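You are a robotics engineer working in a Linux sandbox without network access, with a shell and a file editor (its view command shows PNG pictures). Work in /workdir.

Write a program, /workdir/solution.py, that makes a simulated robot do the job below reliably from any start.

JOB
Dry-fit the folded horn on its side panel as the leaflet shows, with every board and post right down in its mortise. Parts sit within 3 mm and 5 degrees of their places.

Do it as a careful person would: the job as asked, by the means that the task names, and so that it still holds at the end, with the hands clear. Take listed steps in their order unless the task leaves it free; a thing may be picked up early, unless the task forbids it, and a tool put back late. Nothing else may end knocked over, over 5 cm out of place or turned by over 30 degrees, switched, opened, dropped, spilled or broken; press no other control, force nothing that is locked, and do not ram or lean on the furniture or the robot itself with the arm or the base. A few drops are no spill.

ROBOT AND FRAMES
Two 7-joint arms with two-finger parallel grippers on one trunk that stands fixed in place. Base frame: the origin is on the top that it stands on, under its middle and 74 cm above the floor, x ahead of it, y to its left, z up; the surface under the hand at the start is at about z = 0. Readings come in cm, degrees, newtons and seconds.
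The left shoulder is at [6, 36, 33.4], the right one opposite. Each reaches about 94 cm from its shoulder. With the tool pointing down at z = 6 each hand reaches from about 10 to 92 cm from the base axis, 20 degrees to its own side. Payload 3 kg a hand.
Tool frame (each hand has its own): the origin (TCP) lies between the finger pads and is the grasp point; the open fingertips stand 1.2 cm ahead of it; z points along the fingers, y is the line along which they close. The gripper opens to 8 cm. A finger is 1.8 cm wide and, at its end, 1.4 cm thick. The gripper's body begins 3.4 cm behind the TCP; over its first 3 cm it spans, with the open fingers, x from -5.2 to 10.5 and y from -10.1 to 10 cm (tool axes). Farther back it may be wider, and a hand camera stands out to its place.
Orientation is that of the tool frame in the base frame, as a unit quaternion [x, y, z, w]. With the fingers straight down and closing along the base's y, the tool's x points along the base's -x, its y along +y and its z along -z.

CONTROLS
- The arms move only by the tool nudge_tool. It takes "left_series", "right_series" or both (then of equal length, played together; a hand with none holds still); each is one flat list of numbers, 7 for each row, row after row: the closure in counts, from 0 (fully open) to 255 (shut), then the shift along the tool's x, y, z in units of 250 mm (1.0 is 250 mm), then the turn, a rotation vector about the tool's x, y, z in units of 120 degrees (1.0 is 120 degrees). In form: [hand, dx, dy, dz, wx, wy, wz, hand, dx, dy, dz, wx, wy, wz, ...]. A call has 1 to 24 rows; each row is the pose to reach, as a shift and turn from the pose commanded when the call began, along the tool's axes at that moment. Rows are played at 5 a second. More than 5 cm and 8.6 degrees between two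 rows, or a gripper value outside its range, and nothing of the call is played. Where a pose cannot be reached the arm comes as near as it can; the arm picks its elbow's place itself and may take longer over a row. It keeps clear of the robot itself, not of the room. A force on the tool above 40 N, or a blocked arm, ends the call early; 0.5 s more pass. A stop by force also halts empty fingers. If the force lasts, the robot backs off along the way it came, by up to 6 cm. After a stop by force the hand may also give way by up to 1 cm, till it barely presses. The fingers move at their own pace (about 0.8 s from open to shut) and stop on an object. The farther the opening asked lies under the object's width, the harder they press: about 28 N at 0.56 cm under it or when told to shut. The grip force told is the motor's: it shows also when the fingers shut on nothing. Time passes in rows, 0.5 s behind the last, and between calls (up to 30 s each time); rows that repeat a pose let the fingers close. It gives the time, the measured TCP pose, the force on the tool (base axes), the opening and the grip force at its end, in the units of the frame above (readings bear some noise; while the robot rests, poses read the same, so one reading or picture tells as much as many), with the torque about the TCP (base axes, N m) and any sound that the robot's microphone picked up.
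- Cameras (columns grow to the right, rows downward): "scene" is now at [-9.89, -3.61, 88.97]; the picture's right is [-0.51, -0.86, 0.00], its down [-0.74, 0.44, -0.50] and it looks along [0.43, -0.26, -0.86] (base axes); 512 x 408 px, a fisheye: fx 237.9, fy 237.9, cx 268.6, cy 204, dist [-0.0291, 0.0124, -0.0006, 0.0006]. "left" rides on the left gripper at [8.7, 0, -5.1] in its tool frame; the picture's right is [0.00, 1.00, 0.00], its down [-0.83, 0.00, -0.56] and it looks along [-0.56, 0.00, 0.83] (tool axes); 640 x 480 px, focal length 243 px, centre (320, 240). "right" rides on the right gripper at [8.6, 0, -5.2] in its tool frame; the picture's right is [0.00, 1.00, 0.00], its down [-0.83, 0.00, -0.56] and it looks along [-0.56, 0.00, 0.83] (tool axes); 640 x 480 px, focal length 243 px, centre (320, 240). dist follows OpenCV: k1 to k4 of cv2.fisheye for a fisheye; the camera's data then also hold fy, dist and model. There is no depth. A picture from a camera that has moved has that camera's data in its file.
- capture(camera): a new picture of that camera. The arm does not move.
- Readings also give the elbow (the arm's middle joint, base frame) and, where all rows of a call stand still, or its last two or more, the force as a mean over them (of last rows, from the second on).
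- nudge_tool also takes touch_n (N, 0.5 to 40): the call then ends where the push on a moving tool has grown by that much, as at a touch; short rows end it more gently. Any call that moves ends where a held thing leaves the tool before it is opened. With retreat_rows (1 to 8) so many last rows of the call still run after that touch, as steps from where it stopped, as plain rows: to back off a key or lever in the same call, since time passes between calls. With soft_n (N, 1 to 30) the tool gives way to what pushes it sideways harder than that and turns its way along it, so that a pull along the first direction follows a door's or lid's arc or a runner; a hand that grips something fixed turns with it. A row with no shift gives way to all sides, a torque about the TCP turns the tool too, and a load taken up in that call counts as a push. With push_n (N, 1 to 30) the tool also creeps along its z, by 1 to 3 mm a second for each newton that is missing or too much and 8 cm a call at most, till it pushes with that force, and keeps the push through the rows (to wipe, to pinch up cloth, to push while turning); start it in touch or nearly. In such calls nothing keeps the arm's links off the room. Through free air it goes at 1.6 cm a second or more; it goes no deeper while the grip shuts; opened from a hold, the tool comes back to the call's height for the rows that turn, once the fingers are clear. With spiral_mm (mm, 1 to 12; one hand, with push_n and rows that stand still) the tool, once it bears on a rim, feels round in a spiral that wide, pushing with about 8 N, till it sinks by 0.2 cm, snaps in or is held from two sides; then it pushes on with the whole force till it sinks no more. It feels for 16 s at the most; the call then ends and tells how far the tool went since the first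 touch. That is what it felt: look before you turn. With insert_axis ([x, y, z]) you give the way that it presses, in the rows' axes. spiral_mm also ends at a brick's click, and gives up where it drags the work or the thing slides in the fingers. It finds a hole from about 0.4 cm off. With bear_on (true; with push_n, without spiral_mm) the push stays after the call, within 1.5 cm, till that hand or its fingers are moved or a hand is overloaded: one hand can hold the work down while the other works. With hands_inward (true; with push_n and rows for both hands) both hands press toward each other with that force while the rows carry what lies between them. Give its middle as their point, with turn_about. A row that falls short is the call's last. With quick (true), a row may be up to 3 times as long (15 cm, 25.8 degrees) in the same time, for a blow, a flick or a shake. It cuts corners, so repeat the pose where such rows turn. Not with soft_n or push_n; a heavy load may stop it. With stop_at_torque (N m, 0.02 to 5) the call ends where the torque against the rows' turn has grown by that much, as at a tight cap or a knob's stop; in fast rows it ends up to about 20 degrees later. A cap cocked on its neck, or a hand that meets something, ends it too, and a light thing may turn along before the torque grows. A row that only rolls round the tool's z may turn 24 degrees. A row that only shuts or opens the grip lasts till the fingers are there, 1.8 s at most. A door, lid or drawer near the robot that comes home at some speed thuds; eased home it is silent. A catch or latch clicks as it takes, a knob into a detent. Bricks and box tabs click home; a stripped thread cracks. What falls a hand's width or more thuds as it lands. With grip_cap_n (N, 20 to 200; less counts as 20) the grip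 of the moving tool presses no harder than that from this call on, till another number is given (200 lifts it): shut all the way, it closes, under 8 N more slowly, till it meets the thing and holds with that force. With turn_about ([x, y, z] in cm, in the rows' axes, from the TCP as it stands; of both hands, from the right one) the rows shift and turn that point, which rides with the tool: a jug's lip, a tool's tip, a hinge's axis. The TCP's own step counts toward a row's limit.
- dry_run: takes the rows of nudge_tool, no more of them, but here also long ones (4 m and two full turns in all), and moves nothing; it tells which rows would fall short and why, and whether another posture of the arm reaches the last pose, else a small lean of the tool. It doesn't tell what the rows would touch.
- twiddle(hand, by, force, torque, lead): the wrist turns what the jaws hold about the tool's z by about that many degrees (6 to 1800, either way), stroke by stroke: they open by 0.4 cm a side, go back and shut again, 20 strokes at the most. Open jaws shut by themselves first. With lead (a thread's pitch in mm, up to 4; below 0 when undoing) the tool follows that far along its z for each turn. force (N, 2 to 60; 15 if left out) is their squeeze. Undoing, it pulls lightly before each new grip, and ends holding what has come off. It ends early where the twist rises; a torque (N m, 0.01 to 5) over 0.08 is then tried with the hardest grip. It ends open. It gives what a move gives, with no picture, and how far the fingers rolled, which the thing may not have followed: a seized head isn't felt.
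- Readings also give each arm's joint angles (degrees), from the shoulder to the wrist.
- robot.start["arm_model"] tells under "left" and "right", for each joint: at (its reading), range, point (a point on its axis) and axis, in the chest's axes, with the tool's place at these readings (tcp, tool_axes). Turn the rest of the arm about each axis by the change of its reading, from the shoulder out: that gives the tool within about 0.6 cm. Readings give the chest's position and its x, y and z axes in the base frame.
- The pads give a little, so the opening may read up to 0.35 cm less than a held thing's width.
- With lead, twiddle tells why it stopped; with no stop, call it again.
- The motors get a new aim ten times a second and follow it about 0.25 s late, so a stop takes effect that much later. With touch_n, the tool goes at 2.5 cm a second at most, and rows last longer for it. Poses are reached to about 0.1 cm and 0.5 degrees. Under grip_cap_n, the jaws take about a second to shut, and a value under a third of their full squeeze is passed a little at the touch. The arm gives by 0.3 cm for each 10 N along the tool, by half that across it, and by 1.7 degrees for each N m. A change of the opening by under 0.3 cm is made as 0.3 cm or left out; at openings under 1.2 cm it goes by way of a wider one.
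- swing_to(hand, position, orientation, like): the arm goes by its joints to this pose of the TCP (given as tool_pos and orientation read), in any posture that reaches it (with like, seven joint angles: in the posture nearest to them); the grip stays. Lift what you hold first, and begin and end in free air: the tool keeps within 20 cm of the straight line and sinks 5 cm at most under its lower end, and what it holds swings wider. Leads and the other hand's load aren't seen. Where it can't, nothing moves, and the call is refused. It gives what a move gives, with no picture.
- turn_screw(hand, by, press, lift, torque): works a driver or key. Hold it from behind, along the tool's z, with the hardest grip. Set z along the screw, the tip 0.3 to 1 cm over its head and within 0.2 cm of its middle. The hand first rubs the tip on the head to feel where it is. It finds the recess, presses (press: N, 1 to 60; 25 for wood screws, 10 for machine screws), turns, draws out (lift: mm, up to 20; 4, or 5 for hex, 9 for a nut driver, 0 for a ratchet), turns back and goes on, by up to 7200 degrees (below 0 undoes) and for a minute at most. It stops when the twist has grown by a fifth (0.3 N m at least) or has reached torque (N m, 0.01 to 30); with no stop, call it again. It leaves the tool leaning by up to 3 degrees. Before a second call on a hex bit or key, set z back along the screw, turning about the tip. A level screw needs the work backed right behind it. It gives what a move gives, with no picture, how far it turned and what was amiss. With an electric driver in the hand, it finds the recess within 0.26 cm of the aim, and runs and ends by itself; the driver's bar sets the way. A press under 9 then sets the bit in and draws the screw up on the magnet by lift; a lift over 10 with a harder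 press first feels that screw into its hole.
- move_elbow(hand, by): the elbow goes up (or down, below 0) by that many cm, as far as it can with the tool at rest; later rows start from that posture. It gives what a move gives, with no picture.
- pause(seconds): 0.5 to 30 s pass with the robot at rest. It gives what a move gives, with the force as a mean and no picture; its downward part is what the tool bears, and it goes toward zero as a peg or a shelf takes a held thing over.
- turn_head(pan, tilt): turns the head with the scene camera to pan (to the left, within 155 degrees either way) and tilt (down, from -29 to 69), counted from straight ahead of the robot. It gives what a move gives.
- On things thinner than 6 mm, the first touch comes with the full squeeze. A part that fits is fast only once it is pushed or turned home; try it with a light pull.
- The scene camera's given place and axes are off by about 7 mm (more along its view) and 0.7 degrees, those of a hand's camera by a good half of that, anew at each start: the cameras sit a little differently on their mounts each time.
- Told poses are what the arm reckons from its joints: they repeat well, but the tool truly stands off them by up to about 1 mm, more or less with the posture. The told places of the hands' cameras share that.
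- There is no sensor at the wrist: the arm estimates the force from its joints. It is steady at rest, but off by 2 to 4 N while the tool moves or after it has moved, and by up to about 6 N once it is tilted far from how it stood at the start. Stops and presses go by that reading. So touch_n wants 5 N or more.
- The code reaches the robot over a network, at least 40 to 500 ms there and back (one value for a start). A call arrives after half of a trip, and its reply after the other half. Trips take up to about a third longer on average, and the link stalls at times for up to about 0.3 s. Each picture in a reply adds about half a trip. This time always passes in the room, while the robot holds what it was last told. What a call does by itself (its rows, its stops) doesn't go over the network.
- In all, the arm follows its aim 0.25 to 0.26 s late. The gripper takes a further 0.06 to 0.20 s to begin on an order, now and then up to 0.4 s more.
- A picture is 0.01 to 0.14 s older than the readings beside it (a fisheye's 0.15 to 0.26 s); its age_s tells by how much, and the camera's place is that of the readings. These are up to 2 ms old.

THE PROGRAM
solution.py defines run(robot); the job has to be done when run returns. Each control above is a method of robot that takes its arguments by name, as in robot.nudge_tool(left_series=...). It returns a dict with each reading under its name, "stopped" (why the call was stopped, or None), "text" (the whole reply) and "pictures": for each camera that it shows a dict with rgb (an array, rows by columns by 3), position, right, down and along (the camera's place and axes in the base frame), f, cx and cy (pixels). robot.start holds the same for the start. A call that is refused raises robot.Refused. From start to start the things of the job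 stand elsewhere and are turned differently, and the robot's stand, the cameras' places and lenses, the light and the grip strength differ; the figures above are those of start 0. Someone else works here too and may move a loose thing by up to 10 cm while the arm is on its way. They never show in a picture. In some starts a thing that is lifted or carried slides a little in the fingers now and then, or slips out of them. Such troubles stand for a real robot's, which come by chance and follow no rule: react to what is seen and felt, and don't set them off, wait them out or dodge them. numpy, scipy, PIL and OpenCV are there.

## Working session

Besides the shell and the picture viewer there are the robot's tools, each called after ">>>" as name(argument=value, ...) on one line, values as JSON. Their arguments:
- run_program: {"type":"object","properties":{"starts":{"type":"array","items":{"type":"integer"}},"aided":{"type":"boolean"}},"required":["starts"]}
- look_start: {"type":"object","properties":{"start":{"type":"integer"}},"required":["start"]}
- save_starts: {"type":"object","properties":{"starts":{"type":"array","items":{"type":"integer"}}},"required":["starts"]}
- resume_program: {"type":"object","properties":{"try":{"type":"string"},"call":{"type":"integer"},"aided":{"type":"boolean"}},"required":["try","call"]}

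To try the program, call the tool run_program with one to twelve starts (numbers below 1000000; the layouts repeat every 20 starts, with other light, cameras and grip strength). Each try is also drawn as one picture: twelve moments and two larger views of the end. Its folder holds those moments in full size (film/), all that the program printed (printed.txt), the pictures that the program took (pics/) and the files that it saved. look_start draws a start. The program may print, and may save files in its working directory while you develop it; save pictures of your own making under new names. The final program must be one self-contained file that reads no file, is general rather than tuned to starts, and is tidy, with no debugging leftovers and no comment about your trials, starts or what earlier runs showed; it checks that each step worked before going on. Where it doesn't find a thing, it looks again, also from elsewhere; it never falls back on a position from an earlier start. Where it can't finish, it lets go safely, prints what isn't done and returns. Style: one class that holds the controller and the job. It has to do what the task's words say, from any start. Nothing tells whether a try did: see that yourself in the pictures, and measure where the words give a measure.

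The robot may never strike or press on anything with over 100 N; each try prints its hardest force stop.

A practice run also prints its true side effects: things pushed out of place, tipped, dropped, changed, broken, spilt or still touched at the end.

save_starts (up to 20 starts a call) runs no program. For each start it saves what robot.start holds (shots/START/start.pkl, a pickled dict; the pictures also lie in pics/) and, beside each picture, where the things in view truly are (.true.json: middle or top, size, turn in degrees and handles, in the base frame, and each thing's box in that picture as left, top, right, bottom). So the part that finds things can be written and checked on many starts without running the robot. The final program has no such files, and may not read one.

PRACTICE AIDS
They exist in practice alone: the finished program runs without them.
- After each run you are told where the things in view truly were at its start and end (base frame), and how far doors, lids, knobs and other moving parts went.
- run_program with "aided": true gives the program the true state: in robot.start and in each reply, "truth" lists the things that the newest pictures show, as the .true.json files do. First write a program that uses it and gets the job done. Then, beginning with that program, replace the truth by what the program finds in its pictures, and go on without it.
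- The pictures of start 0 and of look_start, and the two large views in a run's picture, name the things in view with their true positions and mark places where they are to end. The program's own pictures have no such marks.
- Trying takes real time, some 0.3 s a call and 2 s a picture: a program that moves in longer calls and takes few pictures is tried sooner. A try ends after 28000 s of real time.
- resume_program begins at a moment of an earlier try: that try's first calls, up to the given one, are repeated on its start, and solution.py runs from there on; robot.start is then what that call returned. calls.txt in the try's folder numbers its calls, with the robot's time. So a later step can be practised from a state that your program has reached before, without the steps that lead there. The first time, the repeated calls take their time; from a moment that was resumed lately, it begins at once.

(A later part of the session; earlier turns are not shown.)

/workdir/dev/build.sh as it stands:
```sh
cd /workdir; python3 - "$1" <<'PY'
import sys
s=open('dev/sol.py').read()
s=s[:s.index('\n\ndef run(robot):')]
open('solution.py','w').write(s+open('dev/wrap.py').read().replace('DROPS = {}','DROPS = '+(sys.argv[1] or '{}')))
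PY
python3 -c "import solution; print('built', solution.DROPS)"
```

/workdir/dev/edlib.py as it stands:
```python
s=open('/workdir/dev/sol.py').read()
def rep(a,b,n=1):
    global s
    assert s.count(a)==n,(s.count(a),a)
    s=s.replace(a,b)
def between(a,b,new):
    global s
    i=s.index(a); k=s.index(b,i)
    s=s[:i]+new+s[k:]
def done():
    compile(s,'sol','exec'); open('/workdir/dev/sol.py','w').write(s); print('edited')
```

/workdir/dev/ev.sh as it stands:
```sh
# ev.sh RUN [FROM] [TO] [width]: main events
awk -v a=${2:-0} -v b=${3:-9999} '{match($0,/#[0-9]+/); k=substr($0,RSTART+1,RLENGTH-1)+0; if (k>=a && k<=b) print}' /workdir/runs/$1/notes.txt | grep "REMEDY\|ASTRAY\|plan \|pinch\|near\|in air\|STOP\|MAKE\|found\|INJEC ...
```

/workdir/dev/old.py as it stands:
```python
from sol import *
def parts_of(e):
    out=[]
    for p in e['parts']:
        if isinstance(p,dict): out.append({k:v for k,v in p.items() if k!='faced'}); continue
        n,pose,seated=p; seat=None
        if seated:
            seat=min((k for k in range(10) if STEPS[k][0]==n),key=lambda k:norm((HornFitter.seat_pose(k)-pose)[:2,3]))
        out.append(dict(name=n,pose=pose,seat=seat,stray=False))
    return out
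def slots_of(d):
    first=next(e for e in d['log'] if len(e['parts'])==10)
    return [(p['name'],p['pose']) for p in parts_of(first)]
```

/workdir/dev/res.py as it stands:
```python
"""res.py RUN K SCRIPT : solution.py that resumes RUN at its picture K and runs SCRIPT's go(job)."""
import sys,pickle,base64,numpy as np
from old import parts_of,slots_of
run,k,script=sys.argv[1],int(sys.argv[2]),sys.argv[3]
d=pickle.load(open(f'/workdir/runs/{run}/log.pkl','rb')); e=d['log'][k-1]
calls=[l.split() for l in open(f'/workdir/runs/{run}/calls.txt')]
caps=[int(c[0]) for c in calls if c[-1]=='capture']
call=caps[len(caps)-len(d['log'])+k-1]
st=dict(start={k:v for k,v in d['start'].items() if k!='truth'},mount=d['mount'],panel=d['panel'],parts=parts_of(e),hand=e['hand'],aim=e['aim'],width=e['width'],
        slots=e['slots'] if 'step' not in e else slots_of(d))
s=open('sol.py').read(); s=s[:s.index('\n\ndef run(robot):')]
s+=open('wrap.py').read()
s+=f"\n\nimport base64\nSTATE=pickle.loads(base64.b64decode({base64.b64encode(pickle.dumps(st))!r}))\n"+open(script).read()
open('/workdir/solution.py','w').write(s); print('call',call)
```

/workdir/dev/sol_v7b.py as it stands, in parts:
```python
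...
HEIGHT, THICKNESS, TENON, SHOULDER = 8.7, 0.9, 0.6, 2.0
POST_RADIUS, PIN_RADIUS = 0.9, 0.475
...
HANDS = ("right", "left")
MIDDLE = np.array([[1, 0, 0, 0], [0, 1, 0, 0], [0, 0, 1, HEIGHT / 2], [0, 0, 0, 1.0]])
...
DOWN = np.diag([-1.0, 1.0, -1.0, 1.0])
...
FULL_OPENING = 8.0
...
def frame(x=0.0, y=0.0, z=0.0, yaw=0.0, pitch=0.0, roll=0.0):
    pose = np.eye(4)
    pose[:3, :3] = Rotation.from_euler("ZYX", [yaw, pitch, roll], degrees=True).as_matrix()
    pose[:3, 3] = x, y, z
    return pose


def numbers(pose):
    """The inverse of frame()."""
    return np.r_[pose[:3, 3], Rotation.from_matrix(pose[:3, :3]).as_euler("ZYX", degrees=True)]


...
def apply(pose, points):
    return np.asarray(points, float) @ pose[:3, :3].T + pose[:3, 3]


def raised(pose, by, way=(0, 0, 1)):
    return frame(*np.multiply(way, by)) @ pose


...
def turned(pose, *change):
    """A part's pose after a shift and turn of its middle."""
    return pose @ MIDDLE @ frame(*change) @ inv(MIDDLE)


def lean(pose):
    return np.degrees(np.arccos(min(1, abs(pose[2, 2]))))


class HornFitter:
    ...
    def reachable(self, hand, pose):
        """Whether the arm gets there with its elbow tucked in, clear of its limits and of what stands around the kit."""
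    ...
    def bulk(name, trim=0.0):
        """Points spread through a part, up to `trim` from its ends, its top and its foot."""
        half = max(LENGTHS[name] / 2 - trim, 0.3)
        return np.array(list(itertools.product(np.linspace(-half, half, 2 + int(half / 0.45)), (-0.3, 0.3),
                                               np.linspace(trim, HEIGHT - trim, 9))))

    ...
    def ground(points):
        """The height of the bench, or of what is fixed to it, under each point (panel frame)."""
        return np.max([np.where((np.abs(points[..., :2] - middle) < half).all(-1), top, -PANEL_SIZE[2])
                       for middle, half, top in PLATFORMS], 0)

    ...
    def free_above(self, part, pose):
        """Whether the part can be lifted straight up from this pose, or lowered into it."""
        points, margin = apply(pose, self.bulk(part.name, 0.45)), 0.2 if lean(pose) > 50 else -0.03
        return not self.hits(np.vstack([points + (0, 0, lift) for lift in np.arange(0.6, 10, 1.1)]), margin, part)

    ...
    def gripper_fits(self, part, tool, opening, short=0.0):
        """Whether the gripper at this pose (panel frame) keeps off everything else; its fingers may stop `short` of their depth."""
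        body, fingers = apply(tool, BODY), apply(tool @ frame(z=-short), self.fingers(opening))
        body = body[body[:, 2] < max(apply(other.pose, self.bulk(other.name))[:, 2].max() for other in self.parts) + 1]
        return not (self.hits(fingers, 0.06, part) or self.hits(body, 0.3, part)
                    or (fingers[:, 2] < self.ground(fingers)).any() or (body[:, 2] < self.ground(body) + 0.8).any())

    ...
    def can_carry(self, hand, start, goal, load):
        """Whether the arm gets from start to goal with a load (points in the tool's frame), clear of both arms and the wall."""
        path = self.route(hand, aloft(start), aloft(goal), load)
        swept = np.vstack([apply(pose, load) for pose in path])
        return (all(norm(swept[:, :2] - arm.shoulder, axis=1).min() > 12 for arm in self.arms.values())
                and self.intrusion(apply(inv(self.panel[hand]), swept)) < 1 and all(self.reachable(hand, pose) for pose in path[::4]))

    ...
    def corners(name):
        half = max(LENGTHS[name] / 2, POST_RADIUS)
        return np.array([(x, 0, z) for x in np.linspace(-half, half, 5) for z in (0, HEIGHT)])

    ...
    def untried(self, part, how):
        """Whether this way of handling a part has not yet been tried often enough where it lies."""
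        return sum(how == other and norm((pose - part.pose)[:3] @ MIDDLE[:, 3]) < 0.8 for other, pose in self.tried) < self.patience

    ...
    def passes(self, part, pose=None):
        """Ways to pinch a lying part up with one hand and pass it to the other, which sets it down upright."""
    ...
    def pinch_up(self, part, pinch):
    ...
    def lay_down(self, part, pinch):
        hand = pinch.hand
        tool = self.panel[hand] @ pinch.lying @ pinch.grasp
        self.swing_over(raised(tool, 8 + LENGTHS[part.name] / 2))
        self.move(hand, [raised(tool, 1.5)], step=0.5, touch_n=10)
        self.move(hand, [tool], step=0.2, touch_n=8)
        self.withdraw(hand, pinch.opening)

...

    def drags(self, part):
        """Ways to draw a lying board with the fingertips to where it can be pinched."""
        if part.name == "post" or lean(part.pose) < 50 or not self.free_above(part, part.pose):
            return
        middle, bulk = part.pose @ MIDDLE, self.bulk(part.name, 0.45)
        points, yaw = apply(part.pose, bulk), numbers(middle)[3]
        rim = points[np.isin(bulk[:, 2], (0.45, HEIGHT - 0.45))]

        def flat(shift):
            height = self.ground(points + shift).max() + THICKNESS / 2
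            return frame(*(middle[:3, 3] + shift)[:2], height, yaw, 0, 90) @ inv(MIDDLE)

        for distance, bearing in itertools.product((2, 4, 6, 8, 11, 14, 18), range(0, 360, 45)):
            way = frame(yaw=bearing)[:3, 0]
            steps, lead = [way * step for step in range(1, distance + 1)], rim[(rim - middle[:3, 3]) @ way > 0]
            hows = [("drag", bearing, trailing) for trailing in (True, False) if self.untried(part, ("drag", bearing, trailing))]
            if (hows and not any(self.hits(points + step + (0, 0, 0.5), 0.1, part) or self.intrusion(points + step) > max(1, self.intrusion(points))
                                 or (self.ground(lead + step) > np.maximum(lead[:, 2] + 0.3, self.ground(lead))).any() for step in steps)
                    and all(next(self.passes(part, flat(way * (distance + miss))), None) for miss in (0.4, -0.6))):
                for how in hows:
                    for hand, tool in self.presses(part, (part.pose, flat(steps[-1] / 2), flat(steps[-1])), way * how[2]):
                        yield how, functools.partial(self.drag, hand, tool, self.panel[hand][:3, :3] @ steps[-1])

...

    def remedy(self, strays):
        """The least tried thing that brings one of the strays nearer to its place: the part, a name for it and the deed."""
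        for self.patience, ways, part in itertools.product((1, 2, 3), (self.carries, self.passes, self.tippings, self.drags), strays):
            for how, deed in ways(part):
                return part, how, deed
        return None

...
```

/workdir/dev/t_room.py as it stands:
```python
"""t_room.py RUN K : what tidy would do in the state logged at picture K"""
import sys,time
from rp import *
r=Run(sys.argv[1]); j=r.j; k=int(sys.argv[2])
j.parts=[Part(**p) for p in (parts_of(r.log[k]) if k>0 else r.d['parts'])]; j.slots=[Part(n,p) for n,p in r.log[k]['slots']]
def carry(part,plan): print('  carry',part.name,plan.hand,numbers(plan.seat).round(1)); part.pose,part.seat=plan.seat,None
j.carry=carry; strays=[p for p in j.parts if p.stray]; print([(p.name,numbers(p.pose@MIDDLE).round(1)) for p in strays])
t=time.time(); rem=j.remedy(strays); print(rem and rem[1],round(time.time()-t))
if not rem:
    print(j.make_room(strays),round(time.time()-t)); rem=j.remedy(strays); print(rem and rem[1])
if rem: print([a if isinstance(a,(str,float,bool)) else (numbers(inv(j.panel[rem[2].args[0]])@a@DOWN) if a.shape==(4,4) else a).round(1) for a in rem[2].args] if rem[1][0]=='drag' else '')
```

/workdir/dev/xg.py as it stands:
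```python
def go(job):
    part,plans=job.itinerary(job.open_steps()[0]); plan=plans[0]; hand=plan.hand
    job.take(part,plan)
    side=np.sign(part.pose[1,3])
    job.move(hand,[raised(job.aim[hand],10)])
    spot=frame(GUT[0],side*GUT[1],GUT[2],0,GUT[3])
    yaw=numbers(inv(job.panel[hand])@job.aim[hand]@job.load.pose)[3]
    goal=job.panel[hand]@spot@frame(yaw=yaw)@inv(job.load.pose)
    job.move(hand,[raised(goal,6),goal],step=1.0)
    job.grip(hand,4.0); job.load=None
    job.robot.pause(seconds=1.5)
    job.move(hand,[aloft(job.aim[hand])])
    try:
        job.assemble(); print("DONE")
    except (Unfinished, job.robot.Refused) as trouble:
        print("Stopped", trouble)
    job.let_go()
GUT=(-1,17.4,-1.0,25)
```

```bash
cd /workdir/dev; cat > e.py <<'EOF'
from edlib import *
old=open('sol_v7b.py').read()
a=old.index("    def drags(self, part):"); b=old.index("    def remedy(self, strays):")
between("    def drags(self, part):","    def remedy(self, strays):",old[a:b]+'''    def removals(self, part):
        """Ways to lift a lying post by its shoulders, out of a tight spot, and to lay it where it can be passed on."""
        if part.name != "post" or lean(part.pose) < 50 or not self.free_above(part, part.pose):
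            return
        spots = sorted(itertools.product((-17, -5, 3), range(-32, 33, 4)), key=lambda spot: norm(spot - (part.pose @ MIDDLE)[:2, 3]))
        places = [frame(*spot, self.ground(np.array(spot)) + POST_RADIUS, 90, 0, 90) @ inv(MIDDLE) for spot in spots]

        @functools.cache
        def open_place(index):
            rolled = [places[index] @ frame(aside) for aside in (-1.5, 1.5)]
            points = np.vstack([apply(pose, self.bulk("post")) for pose in rolled])
            return np.ptp(self.ground(points)) == 0 and all(next(self.passes(part, pose), None) for pose in rolled)

        for aside, turn, hand in itertools.product((0, 0.35, -0.35), (0, 180), sorted(HANDS, key=self.parked.get)):
            grasp, how = frame(aside, PIN_RADIUS, HEIGHT / 2, roll=-90) @ frame(z=1.2, yaw=turn) @ DOWN, ("remove", hand, aside)
            tool, load = self.panel[hand] @ part.pose @ grasp, apply(inv(grasp), self.corners("post"))
            if self.untried(part, how) and self.gripper_fits(part, part.pose @ grasp, FULL_OPENING) and self.reachable(hand, tool):
                for index, flip in itertools.product(range(len(places)), (0, 180)):
                    place = turned(places[index], 0, 0, 0, 0, flip)
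                    goal = self.panel[hand] @ place @ grasp
                    if (self.gripper_fits(part, place @ grasp, FULL_OPENING) and self.reachable(hand, goal)
                            and open_place(index) and self.can_carry(hand, tool, goal, load)):
                        pinch = SimpleNamespace(hand=hand, lying=part.pose, grasp=grasp, width=HEIGHT - 2 * TENON,
                                                opening=FULL_OPENING, air=raised(place, 12), end=0)
                        yield how, functools.partial(self.remove, part, pinch, place)

    def remove(self, part, pinch, place):
        self.pinch_up(part, pinch)
        part.pose = pinch.lying = place
        self.lay_down(part, pinch)

''')
rep("""        for self.patience, ways, part in itertools.product((1, 2, 3), (self.carries, self.passes, self.tippings, self.drags), strays):
""","""        remedies = self.carries, self.passes, self.tippings, self.drags, self.removals
        for self.patience, ways, part in itertools.product((1, 2, 3), remedies, strays):
""")
done()
EOF
python3 e.py; cat >> t_room.py <<'EOF'
if rem and rem[1][0]=='remove': print(numbers(rem[2].args[1].lying@rem[2].args[1].grasp@DOWN).round(1),numbers(rem[2].args[2]@MIDDLE).round(1))
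EOF
for r in 040_start76 042_start79 044_start79; do python3 t_room.py $r -1; done; python3 res.py 035_start79 59 xg.py
```

```text
edited
[('post', array([  3.2,  17.6,  -0.3, -65.4,  -0. ,  90.5]))]
('remove', 'left', 0) 1

[  3.2  17.6   1.4 -65.4   0.    0.5] [-17.   16.   -0.6 -90.    0.   90. ]
[('post', array([ -1.1,  16. ,  -0.4, -92.8,  -0. ,  90. ]))]
('remove', 'left', 0) 1

[ -1.1  16.    1.3 -92.8   0.    0. ] [-17.   16.   -0.6  90.    0.   90. ]
[('post', array([   2.8,   16.7,   -0.4, -100. ,   -0. ,   89.4]))]
None 0
MAKE ROOM post
  carry post right [  7.  -22.6  -0.9   0.    0.    0. ]
MAKE ROOM deflector
  carry deflector left [  -4.9   22.6   -0.9 -179.8    0.     0. ]
MAKE ROOM short divider
  carry short divider left [ -5.  -22.6  -0.9 179.9   0.    0. ]
MAKE ROOM medium divider
  carry medium divider right [ -0.  -26.2  -0.9  -0.1   0.    0. ]
MAKE ROOM long divider
  carry long divider right [   0.1   26.2   -0.9 -180.     0.     0. ]
MAKE ROOM spine
  carry spine right [ 0.1 33.4 -0.9  0.1  0.   0. ]
True 3
('remove', 'right', 0)

[ 2.8 16.7  1.3 80.   0.   0.6] [  3.   12.    0.9 -90.    0.   90. ]
call 213
```

>>> resume_program(try="035_start79", call=213, aided=true)

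```text
start 79: the program ran to its end; ended at 1658 s after 708 calls; force stops 0; side effects: none; picture: runs/045_start79/film.png
truly, at the start (base frame, cm): spine board middle [29.0, 16.4, 5.0], turned 0.0 degrees; long divider middle [29.0, 9.2, 5.0], turned 0.0 degrees; medium divider middle [29.0, -43.2, 5.0], turned 0.0 degrees; short divider middle [24.0, -39.6, 5.0], turned 0.0 degrees; deflector board middle [24.0, 5.6, 5.0], turned 0.0 degrees; baffle board middle [29.0, -46.8, 5.0], turned 0.0 degrees; end board middle [29.0, 12.8, 5.0], turned 0.0 degrees; end board middle [29.0, -50.4, 5.0], turned 0.0 degrees; beech brace post middle [36.0, 5.6, 5.0], turned 90.0 degrees; beech brace post middle [36.0, -39.6, 5.0], turned 90.0 degrees; leaflet middle [53.8, -19.8, 13.3], turned -87.0 degrees; mortised side panel middle [29.0, -17.0, 0.8], turned -90.0 degrees; ceramic resistor middle [37.5, 31.0, 1.5], turned -90.0 degrees; ceramic resistor middle [31.8, 31.0, 1.5], turned -90.0 degrees; red capacitor middle [37.6, 39.0, 2.5], turned -90.0 degrees; yellow capacitor middle [31.8, 39.0, 2.2], turned -90.0 degrees
truly, at the end (base frame, cm): spine board middle [38.9, -17.0, 5.3], turned 90.0 degrees; long divider middle [28.0, -11.0, 5.3], turned 0.0 degrees; medium divider middle [31.4, -14.8, 5.3], turned 5.0 degrees; short divider middle [25.6, -20.5, 5.3], turned 5.0 degrees; deflector board middle [35.2, -27.0, 5.3], turned 45.0 degrees; baffle board middle [19.2, -12.7, 5.3], turned -90.0 degrees; end board middle [29.0, -30.8, 5.3], turned 0.0 degrees; end board middle [29.0, -3.1, 5.3], turned 0.0 degrees; beech brace post middle [23.6, -26.0, 5.3], turned 117.0 degrees; beech brace post middle [32.6, -7.0, 5.3], turned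 88.0 degrees; leaflet middle [53.8, 62.0, 13.3], turned -90.0 degrees; crossover board middle [29.0, 62.0, 2.7], turned -90.0 degrees; red capacitor middle [37.6, 39.0, 2.5], turned -90.0 degrees; yellow capacitor middle [31.8, 39.0, 2.2], turned -90.0 degrees
DONE
```

```bash
cd /workdir/dev; ./ev.sh 045_start79 | head -40; grep "insert \|inspect" /workdir/runs/045_start79/notes.txt | grep -v STOP | cut -c1-120 | tail -14
```

```text
[#13] found post [ 2.9 16.36 -0.42 174.93 89.29 -176.78] 0.88
[#25] found post [ 2.89 16.37 -0.36 -98.51 -0. 90.17] 0.81
[#25] MAKE ROOM post
[#27] plan post right (300, 0, 0, 10, 2.3)
[#31] MAKE ROOM deflector
[#33] plan deflector left (180, 0, (0.0), 0, 2.7)
[#37] MAKE ROOM short divider
[#39] plan short divider left (0, 0, (3.5), 0, 2.7)
[#43] MAKE ROOM medium divider
[#45] plan medium divider right (0, 0, (-4.0), 10, 2.3)
[#49] MAKE ROOM long divider
[#51] plan long divider left (180, 0, (0.0), 0, 2.7)
[#55] MAKE ROOM spine
[#57] plan spine right (0, 0, (0.0), 0, 2.7)
[#72] found post [ 2.88 16.34 -0.41 -98.31 -0. 89.4 ] 0.84
[#72] REMEDY post ('remove', 'right', 0)
[#72] pinch post right [ 2.9 16.34 1.27 81.69 0. 0.6 ]
[#75] near [-0.04 0.07 -0.04 0. -0.43 1.09] 0.83
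[#75] pinched 0.05 7.4
[#86] found post [ 2.95 12.12 1.04 -89.3 -0. 89.12] 0.84
[#86] REMEDY post ('pinch', 'right', (2.0), (4.0), (1.0), (0.0))
[#86] pinch post right [ 5.41 12.15 1.4 -179.3 -0.88 0. ]
[#89] near [ 0.19 0.14 -0.15 0. -0.82 1.7 ] 0.82
[#89] pinched -0.18 1.66
[#90] in air [-0.02 0.09 -0.09 0.14] 0.91
[#91] plan post left (90, 330, 0, 0, 2.3)
[#108] plan spine right (0, 0, (0.0), 0, 2.7)
[#114] plan long divider right (180, 180, (0.0), 0, 2.7)
[#120] plan medium divider right (0, 0, (-4.0), 10, 2.3)
[#126] plan short divider left (0, 180, (3.5), 0, 2.7)
[#132] plan deflector left (180, 180, (0.0), 0, 2.7)
[#138] plan post right (300, 0, 0, 10, 2.3)
[#144] plan post left (0, 330, 0, 15, 2.3)
[#151] plan baffle right (180, 180, (-2.5), 10, 2.3)
[#157] plan baffle left (180, 0, (-1.0), 0, 2.7)
[#163] plan end board right (180, 180, (-0.5), 10, 1.9)
[#169] plan end board left (0, 0, (0.0), 0, 2.7)
[1395s #147] insert 0 0 [ 0.03 -0.02 -0.15  0.13 -0.12  0.05] [1.5, 1.9, 8.7]
[1405s #148] inspect post left [ 0.01  0.02  0.01 -0.    0.    0.  ] 0.82
[1428s #150] inspect baffle right [ 0.05 -0.03 -0.01  0.04  0.    0.  ] 0.91
[1454s #154] insert 0 0 [-0.   -0.08 -0.14  0.21 -0.11 -0.39] [0.0, 0.5, 7.9]
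[1464s #155] inspect baffle right [ 0.   -0.09  0.14  0.05  0.    0.  ] 0.93
[1479s #156] inspect baffle left [ 0.04 -0.05  0.11  0.21  0.    0.  ] 0.95
[1505s #160] insert 0 0 [ 0.02 -0.07 -0.05 -0.05 -0.16 -0.14] [3.0, 2.8, 10.9]
[1515s #161] inspect baffle left [ 0.01 -0.05  0.04  0.13  0.    0.  ] 0.93
[1529s #162] inspect end board right [ 0.06 -0.06  0.09 -0.    0.    0.  ] 0.91
[1555s #166] insert 0 0 [-0.02 -0.06 -0.01 -0.06 -0.11 -0.  ] [-2.6, 0.0, 13.1]
[1565s #167] inspect end board right [-0.12 -0.04  0.01 -0.02  0.    0.  ] 0.91
[1579s #168] inspect end board left [ 0.01  0.02  0.05 -0.15  0.    0.  ] 0.93
[1605s #172] insert 0 0 [ 0.01  0.04  0.03 -0.13  0.11  0.23] [-0.1, 1.5, 7.9]
[1616s #173] inspect end board left [0.03 0.01 0.04 0.01 0.   0.  ] 0.96
```

```bash
cd /workdir/dev; cat > e.py <<'EOF'
from edlib import *
rep('''        for aside, turn, hand in itertools.product((0, 0.35, -0.35), (0, 180), sorted(HANDS, key=self.parked.get)):
            grasp, how = frame(aside, PIN_RADIUS, HEIGHT / 2, roll=-90) @ frame(z=1.2, yaw=turn) @ DOWN, ("remove", hand, aside)
''','''        for aside, roll, turn, hand in itertools.product((0, 0.35, -0.35), (0, 15, -15, 30, -30), (0, 180), HANDS):
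            grasp = frame(yaw=roll) @ frame(aside, PIN_RADIUS, HEIGHT / 2, roll=-90) @ frame(z=1.2, yaw=turn) @ DOWN
            how = "remove", hand, aside
''')
done()
EOF
python3 e.py; python3 t_room.py 044_start79 -1;  python3 t_room.py 045_start79 26; cp sol.py sol_v7c.py; ./build.sh '{"nth":(1,11),"most":1,"rows":(6,22)}'
```

```text
edited
[('post', array([   2.8,   16.7,   -0.4, -100. ,   -0. ,   89.4]))]
('remove', 'right', 0) 1

[ 3.  17.6  1.  80.3 30.   0.7] [-17.   16.   -0.6 -90.    0.   90. ]
[('post', array([  2.9,  16.4,  -0.4, -98.5,   0. ,  90.2]))]
('remove', 'right', 0) 1

[ 3.  17.2  1.1 81.4 30.  -0.2] [-17.   16.   -0.6 -90.    0.   90. ]
built {'nth': (1, 11), 'most': 1, 'rows': (6, 22)}
```

```bash
cd /workdir/dev; python3 res.py 035_start79 59 xg.py
```

```text
call 213
```

>>> resume_program(try="035_start79", call=213, aided=true)

```text
start 79: the program ran to its end; ended at 1105 s after 396 calls; force stops 0; side effects: none; picture: runs/046_start79/film.png
truly, at the start (base frame, cm): spine board middle [29.0, 16.4, 5.0], turned 0.0 degrees; long divider middle [29.0, 9.2, 5.0], turned 0.0 degrees; medium divider middle [29.0, -43.2, 5.0], turned 0.0 degrees; short divider middle [24.0, -39.6, 5.0], turned 0.0 degrees; deflector board middle [24.0, 5.6, 5.0], turned 0.0 degrees; baffle board middle [29.0, -46.8, 5.0], turned 0.0 degrees; end board middle [29.0, 12.8, 5.0], turned 0.0 degrees; end board middle [29.0, -50.4, 5.0], turned 0.0 degrees; beech brace post middle [36.0, 5.6, 5.0], turned 90.0 degrees; beech brace post middle [36.0, -39.6, 5.0], turned 90.0 degrees; leaflet middle [53.8, -19.8, 13.3], turned -87.0 degrees; mortised side panel middle [29.0, -17.0, 0.8], turned -90.0 degrees; ceramic resistor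 middle [37.5, 31.0, 1.5], turned -90.0 degrees; ceramic resistor middle [31.8, 31.0, 1.5], turned -90.0 degrees; red capacitor middle [37.6, 39.0, 2.5], turned -90.0 degrees; yellow capacitor middle [31.8, 39.0, 2.2], turned -90.0 degrees
truly, at the end (base frame, cm): spine board middle [38.9, -17.0, 5.3], turned 90.0 degrees; long divider middle [27.9, -11.0, 5.3], turned 0.0 degrees; medium divider middle [31.3, -14.9, 5.3], turned 5.0 degrees; short divider middle [25.6, -20.6, 5.3], turned 5.0 degrees; deflector board middle [35.2, -27.1, 5.3], turned 45.0 degrees; baffle board middle [19.2, -12.7, 5.3], turned -90.0 degrees; end board middle [29.0, -30.9, 5.3], turned 0.0 degrees; end board middle [29.0, -3.1, 5.3], turned 0.0 degrees; beech brace post middle [23.5, -26.0, 5.3], turned -132.0 degrees; beech brace post middle [32.6, -7.1, 5.3], turned 89.0 degrees; leaflet middle [53.8, 62.0, 13.3], turned -90.0 degrees; crossover board middle [29.0, 62.0, 2.7], turned -90.0 degrees; red capacitor middle [37.6, 39.0, 2.5], turned -90.0 degrees; yellow capacitor middle [31.8, 39.0, 2.2], turned -90.0 degrees
DONE
[599s #30] STOP left lay_down left hand out of reach, approached as far as the arm can: row 10 (row 
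[601s #30] STOP left lay_down left hand out of reach, approached as far as the arm can: row 2 (row 2
[679s #44] STOP left travel left hand out of reach, approached as far as the arm can: row 2 (row 2: 
[680s #44] STOP left hover left hand out of reach, approached as far as the arm can: row 1 (row 1: t
```

```bash
cd /workdir/dev; ./ev.sh 046_start79 | head -40; ./build.sh '{"nth":(1,11),"most":1,"rows":(6,22)}'
```

```text
[#13] found post [ 2.79 17. -0.4 176.94 89.44 -175.86] 0.9
[#13] REMEDY post ('remove', 'left', 0)
[#13] pinch post left [ 2.81 16.99 1.28 -97.19 0. -0.55]
[#16] near [-0.06 0.07 0.01 0. -0.01 1.08] 0.9
[#16] pinched 0.33 0.0
[#16] ASTRAY
[#27] found post [ -0.25 17.63 -0.38 171.78 89.84 179.22] 0.88
[#27] REMEDY post ('remove', 'left', 0)
[#27] pinch post left [ -0.24 17.63 1.29 -97.44 0. -0.16]
[#30] near [-0.04 -0.04 0. -0. -0.01 -0.27] 0.86
[#30] pinched -0.09 7.4
2 [#30] STOP left lay_down left hand out of reach
[#41] found post [-17.01 15.77 -0.56 -1.9 89.66 -1.92] 0.86
[#41] REMEDY post ('pinch', 'left', (-6.0), (5.0), (-1.0), (-0.0))
[#41] pinch post left [-19.46 15.77 -0.17 0.03 -0.34 -0. ]
[#44] near [ 0.09 0.06 0.01 -0. 0.5 0.57] 0.62
[#44] STOP left travel left hand out of reach
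[#44] STOP left hover left hand out of reach
[#44] pinched 13.16 2.78
[#44] ASTRAY
[#55] found post [-17.03 15.83 -0.5 90.04 0. 89.69] 0.87
[#55] REMEDY post ('pinch', 'right', (-5.0), (5.0), (1.0), (0.0))
[#55] pinch post right [ -14.58 15.83 -0.09 -179.96 0.31 0. ]
[#58] near [-0.04 -0.01 -0.06 0. -0.57 -0.09] 0.73
[#58] pinched -0.08 1.66
[#59] in air [-0.08 0.06 -0.06 -0.4 ] 0.88
[#60] plan post left (90, 240, 0, 15, 1.5)
[#78] plan baffle right (180, 180, (-2.5), 10, 2.3)
[#84] plan baffle left (180, 0, (-1.0), 0, 2.7)
[#90] plan end board right (180, 180, (-0.5), 10, 1.9)
[#96] plan end board left (0, 0, (0.0), 0, 2.7)
built {'nth': (1, 11), 'most': 1, 'rows': (6, 22)}
```

```bash
cd /workdir/dev; ls; wc -l sol.py; cat build.sh; cat clean.py
```

```text
ba0.py
ba1.npy
ba1.py
build.sh
clean.py
det.py
e.py
ed1.py
edlib.py
ev.sh
exp1.py
exp2.py
exp3.py
exp4.py
exp5.py
final_v6.py
flt.py
ik0.py
last.sh
lib0.py
mv.py
n.sh
old.py
plan0.py
raw.sh
res.py
rp.py
sol.py
sol_v1.py
sol_v2.py
sol_v3.py
sol_v4.py
sol_v5a.py
sol_v5b.py
sol_v6.py
sol_v7a.py
sol_v7b.py
sol_v7c.py
stats.py
t_air.py
t_cal.py
t_col.py
t_dbg.py
t_dbg2.py
t_dbg3.py
t_drift.py
t_f3.py
t_face.py
t_find.py
t_find2.py
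t_g.py
t_hand.py
t_hand2.py
t_ho.py
t_hover.py
t_k2.py
t_knock.py
t_lag.py
t_nb.py
t_panel.py
t_pin.py
t_plan.py
t_post.py
t_prof.py
t_pv.py
t_retry.py
t_room.py
t_stock.py
t_surv.py
t_surv0.py
t_sw.py
t_sw2.py
t_wall.py
u.py
v1.py
wall.py
wrap.py
wrap_aided.py
x1.py
x2.py
xa.py
xd.py
xe.py
xg.py
xk.py
xl.py
xs.py
xt.py
1747 sol.py
cd /workdir; python3 - "$1" <<'PY'
import sys
s=open('dev/sol.py').read()
s=s[:s.index('\n\ndef run(robot):')]
open('solution.py','w').write(s+open('dev/wrap.py').read().replace('DROPS = {}','DROPS = '+(sys.argv[1] or '{}')))
PY
python3 -c "import solution; print('built', solution.DROPS)"
import re, subprocess, sys
s = open('/workdir/dev/sol.py').read()
s = s.replace('''    def note(self, *items):
        pass

''', '')
s = re.sub(r'^ *self\.note\(.*\)\n', '', s, flags=re.M)
s = s.replace(''' for way in ways],
                                      how=(ways[0][1], flip, *ways[0][2:], depth))''', ' for way in ways])')
assert 'note(' not in s and 'plan.how' not in s and 'how=(' not in s
open('/workdir/solution.py', 'w').write(s)
print(subprocess.run([sys.executable, '-c', 'import solution; print("clean built")'], cwd='/workdir', capture_output=True, text=True))
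```

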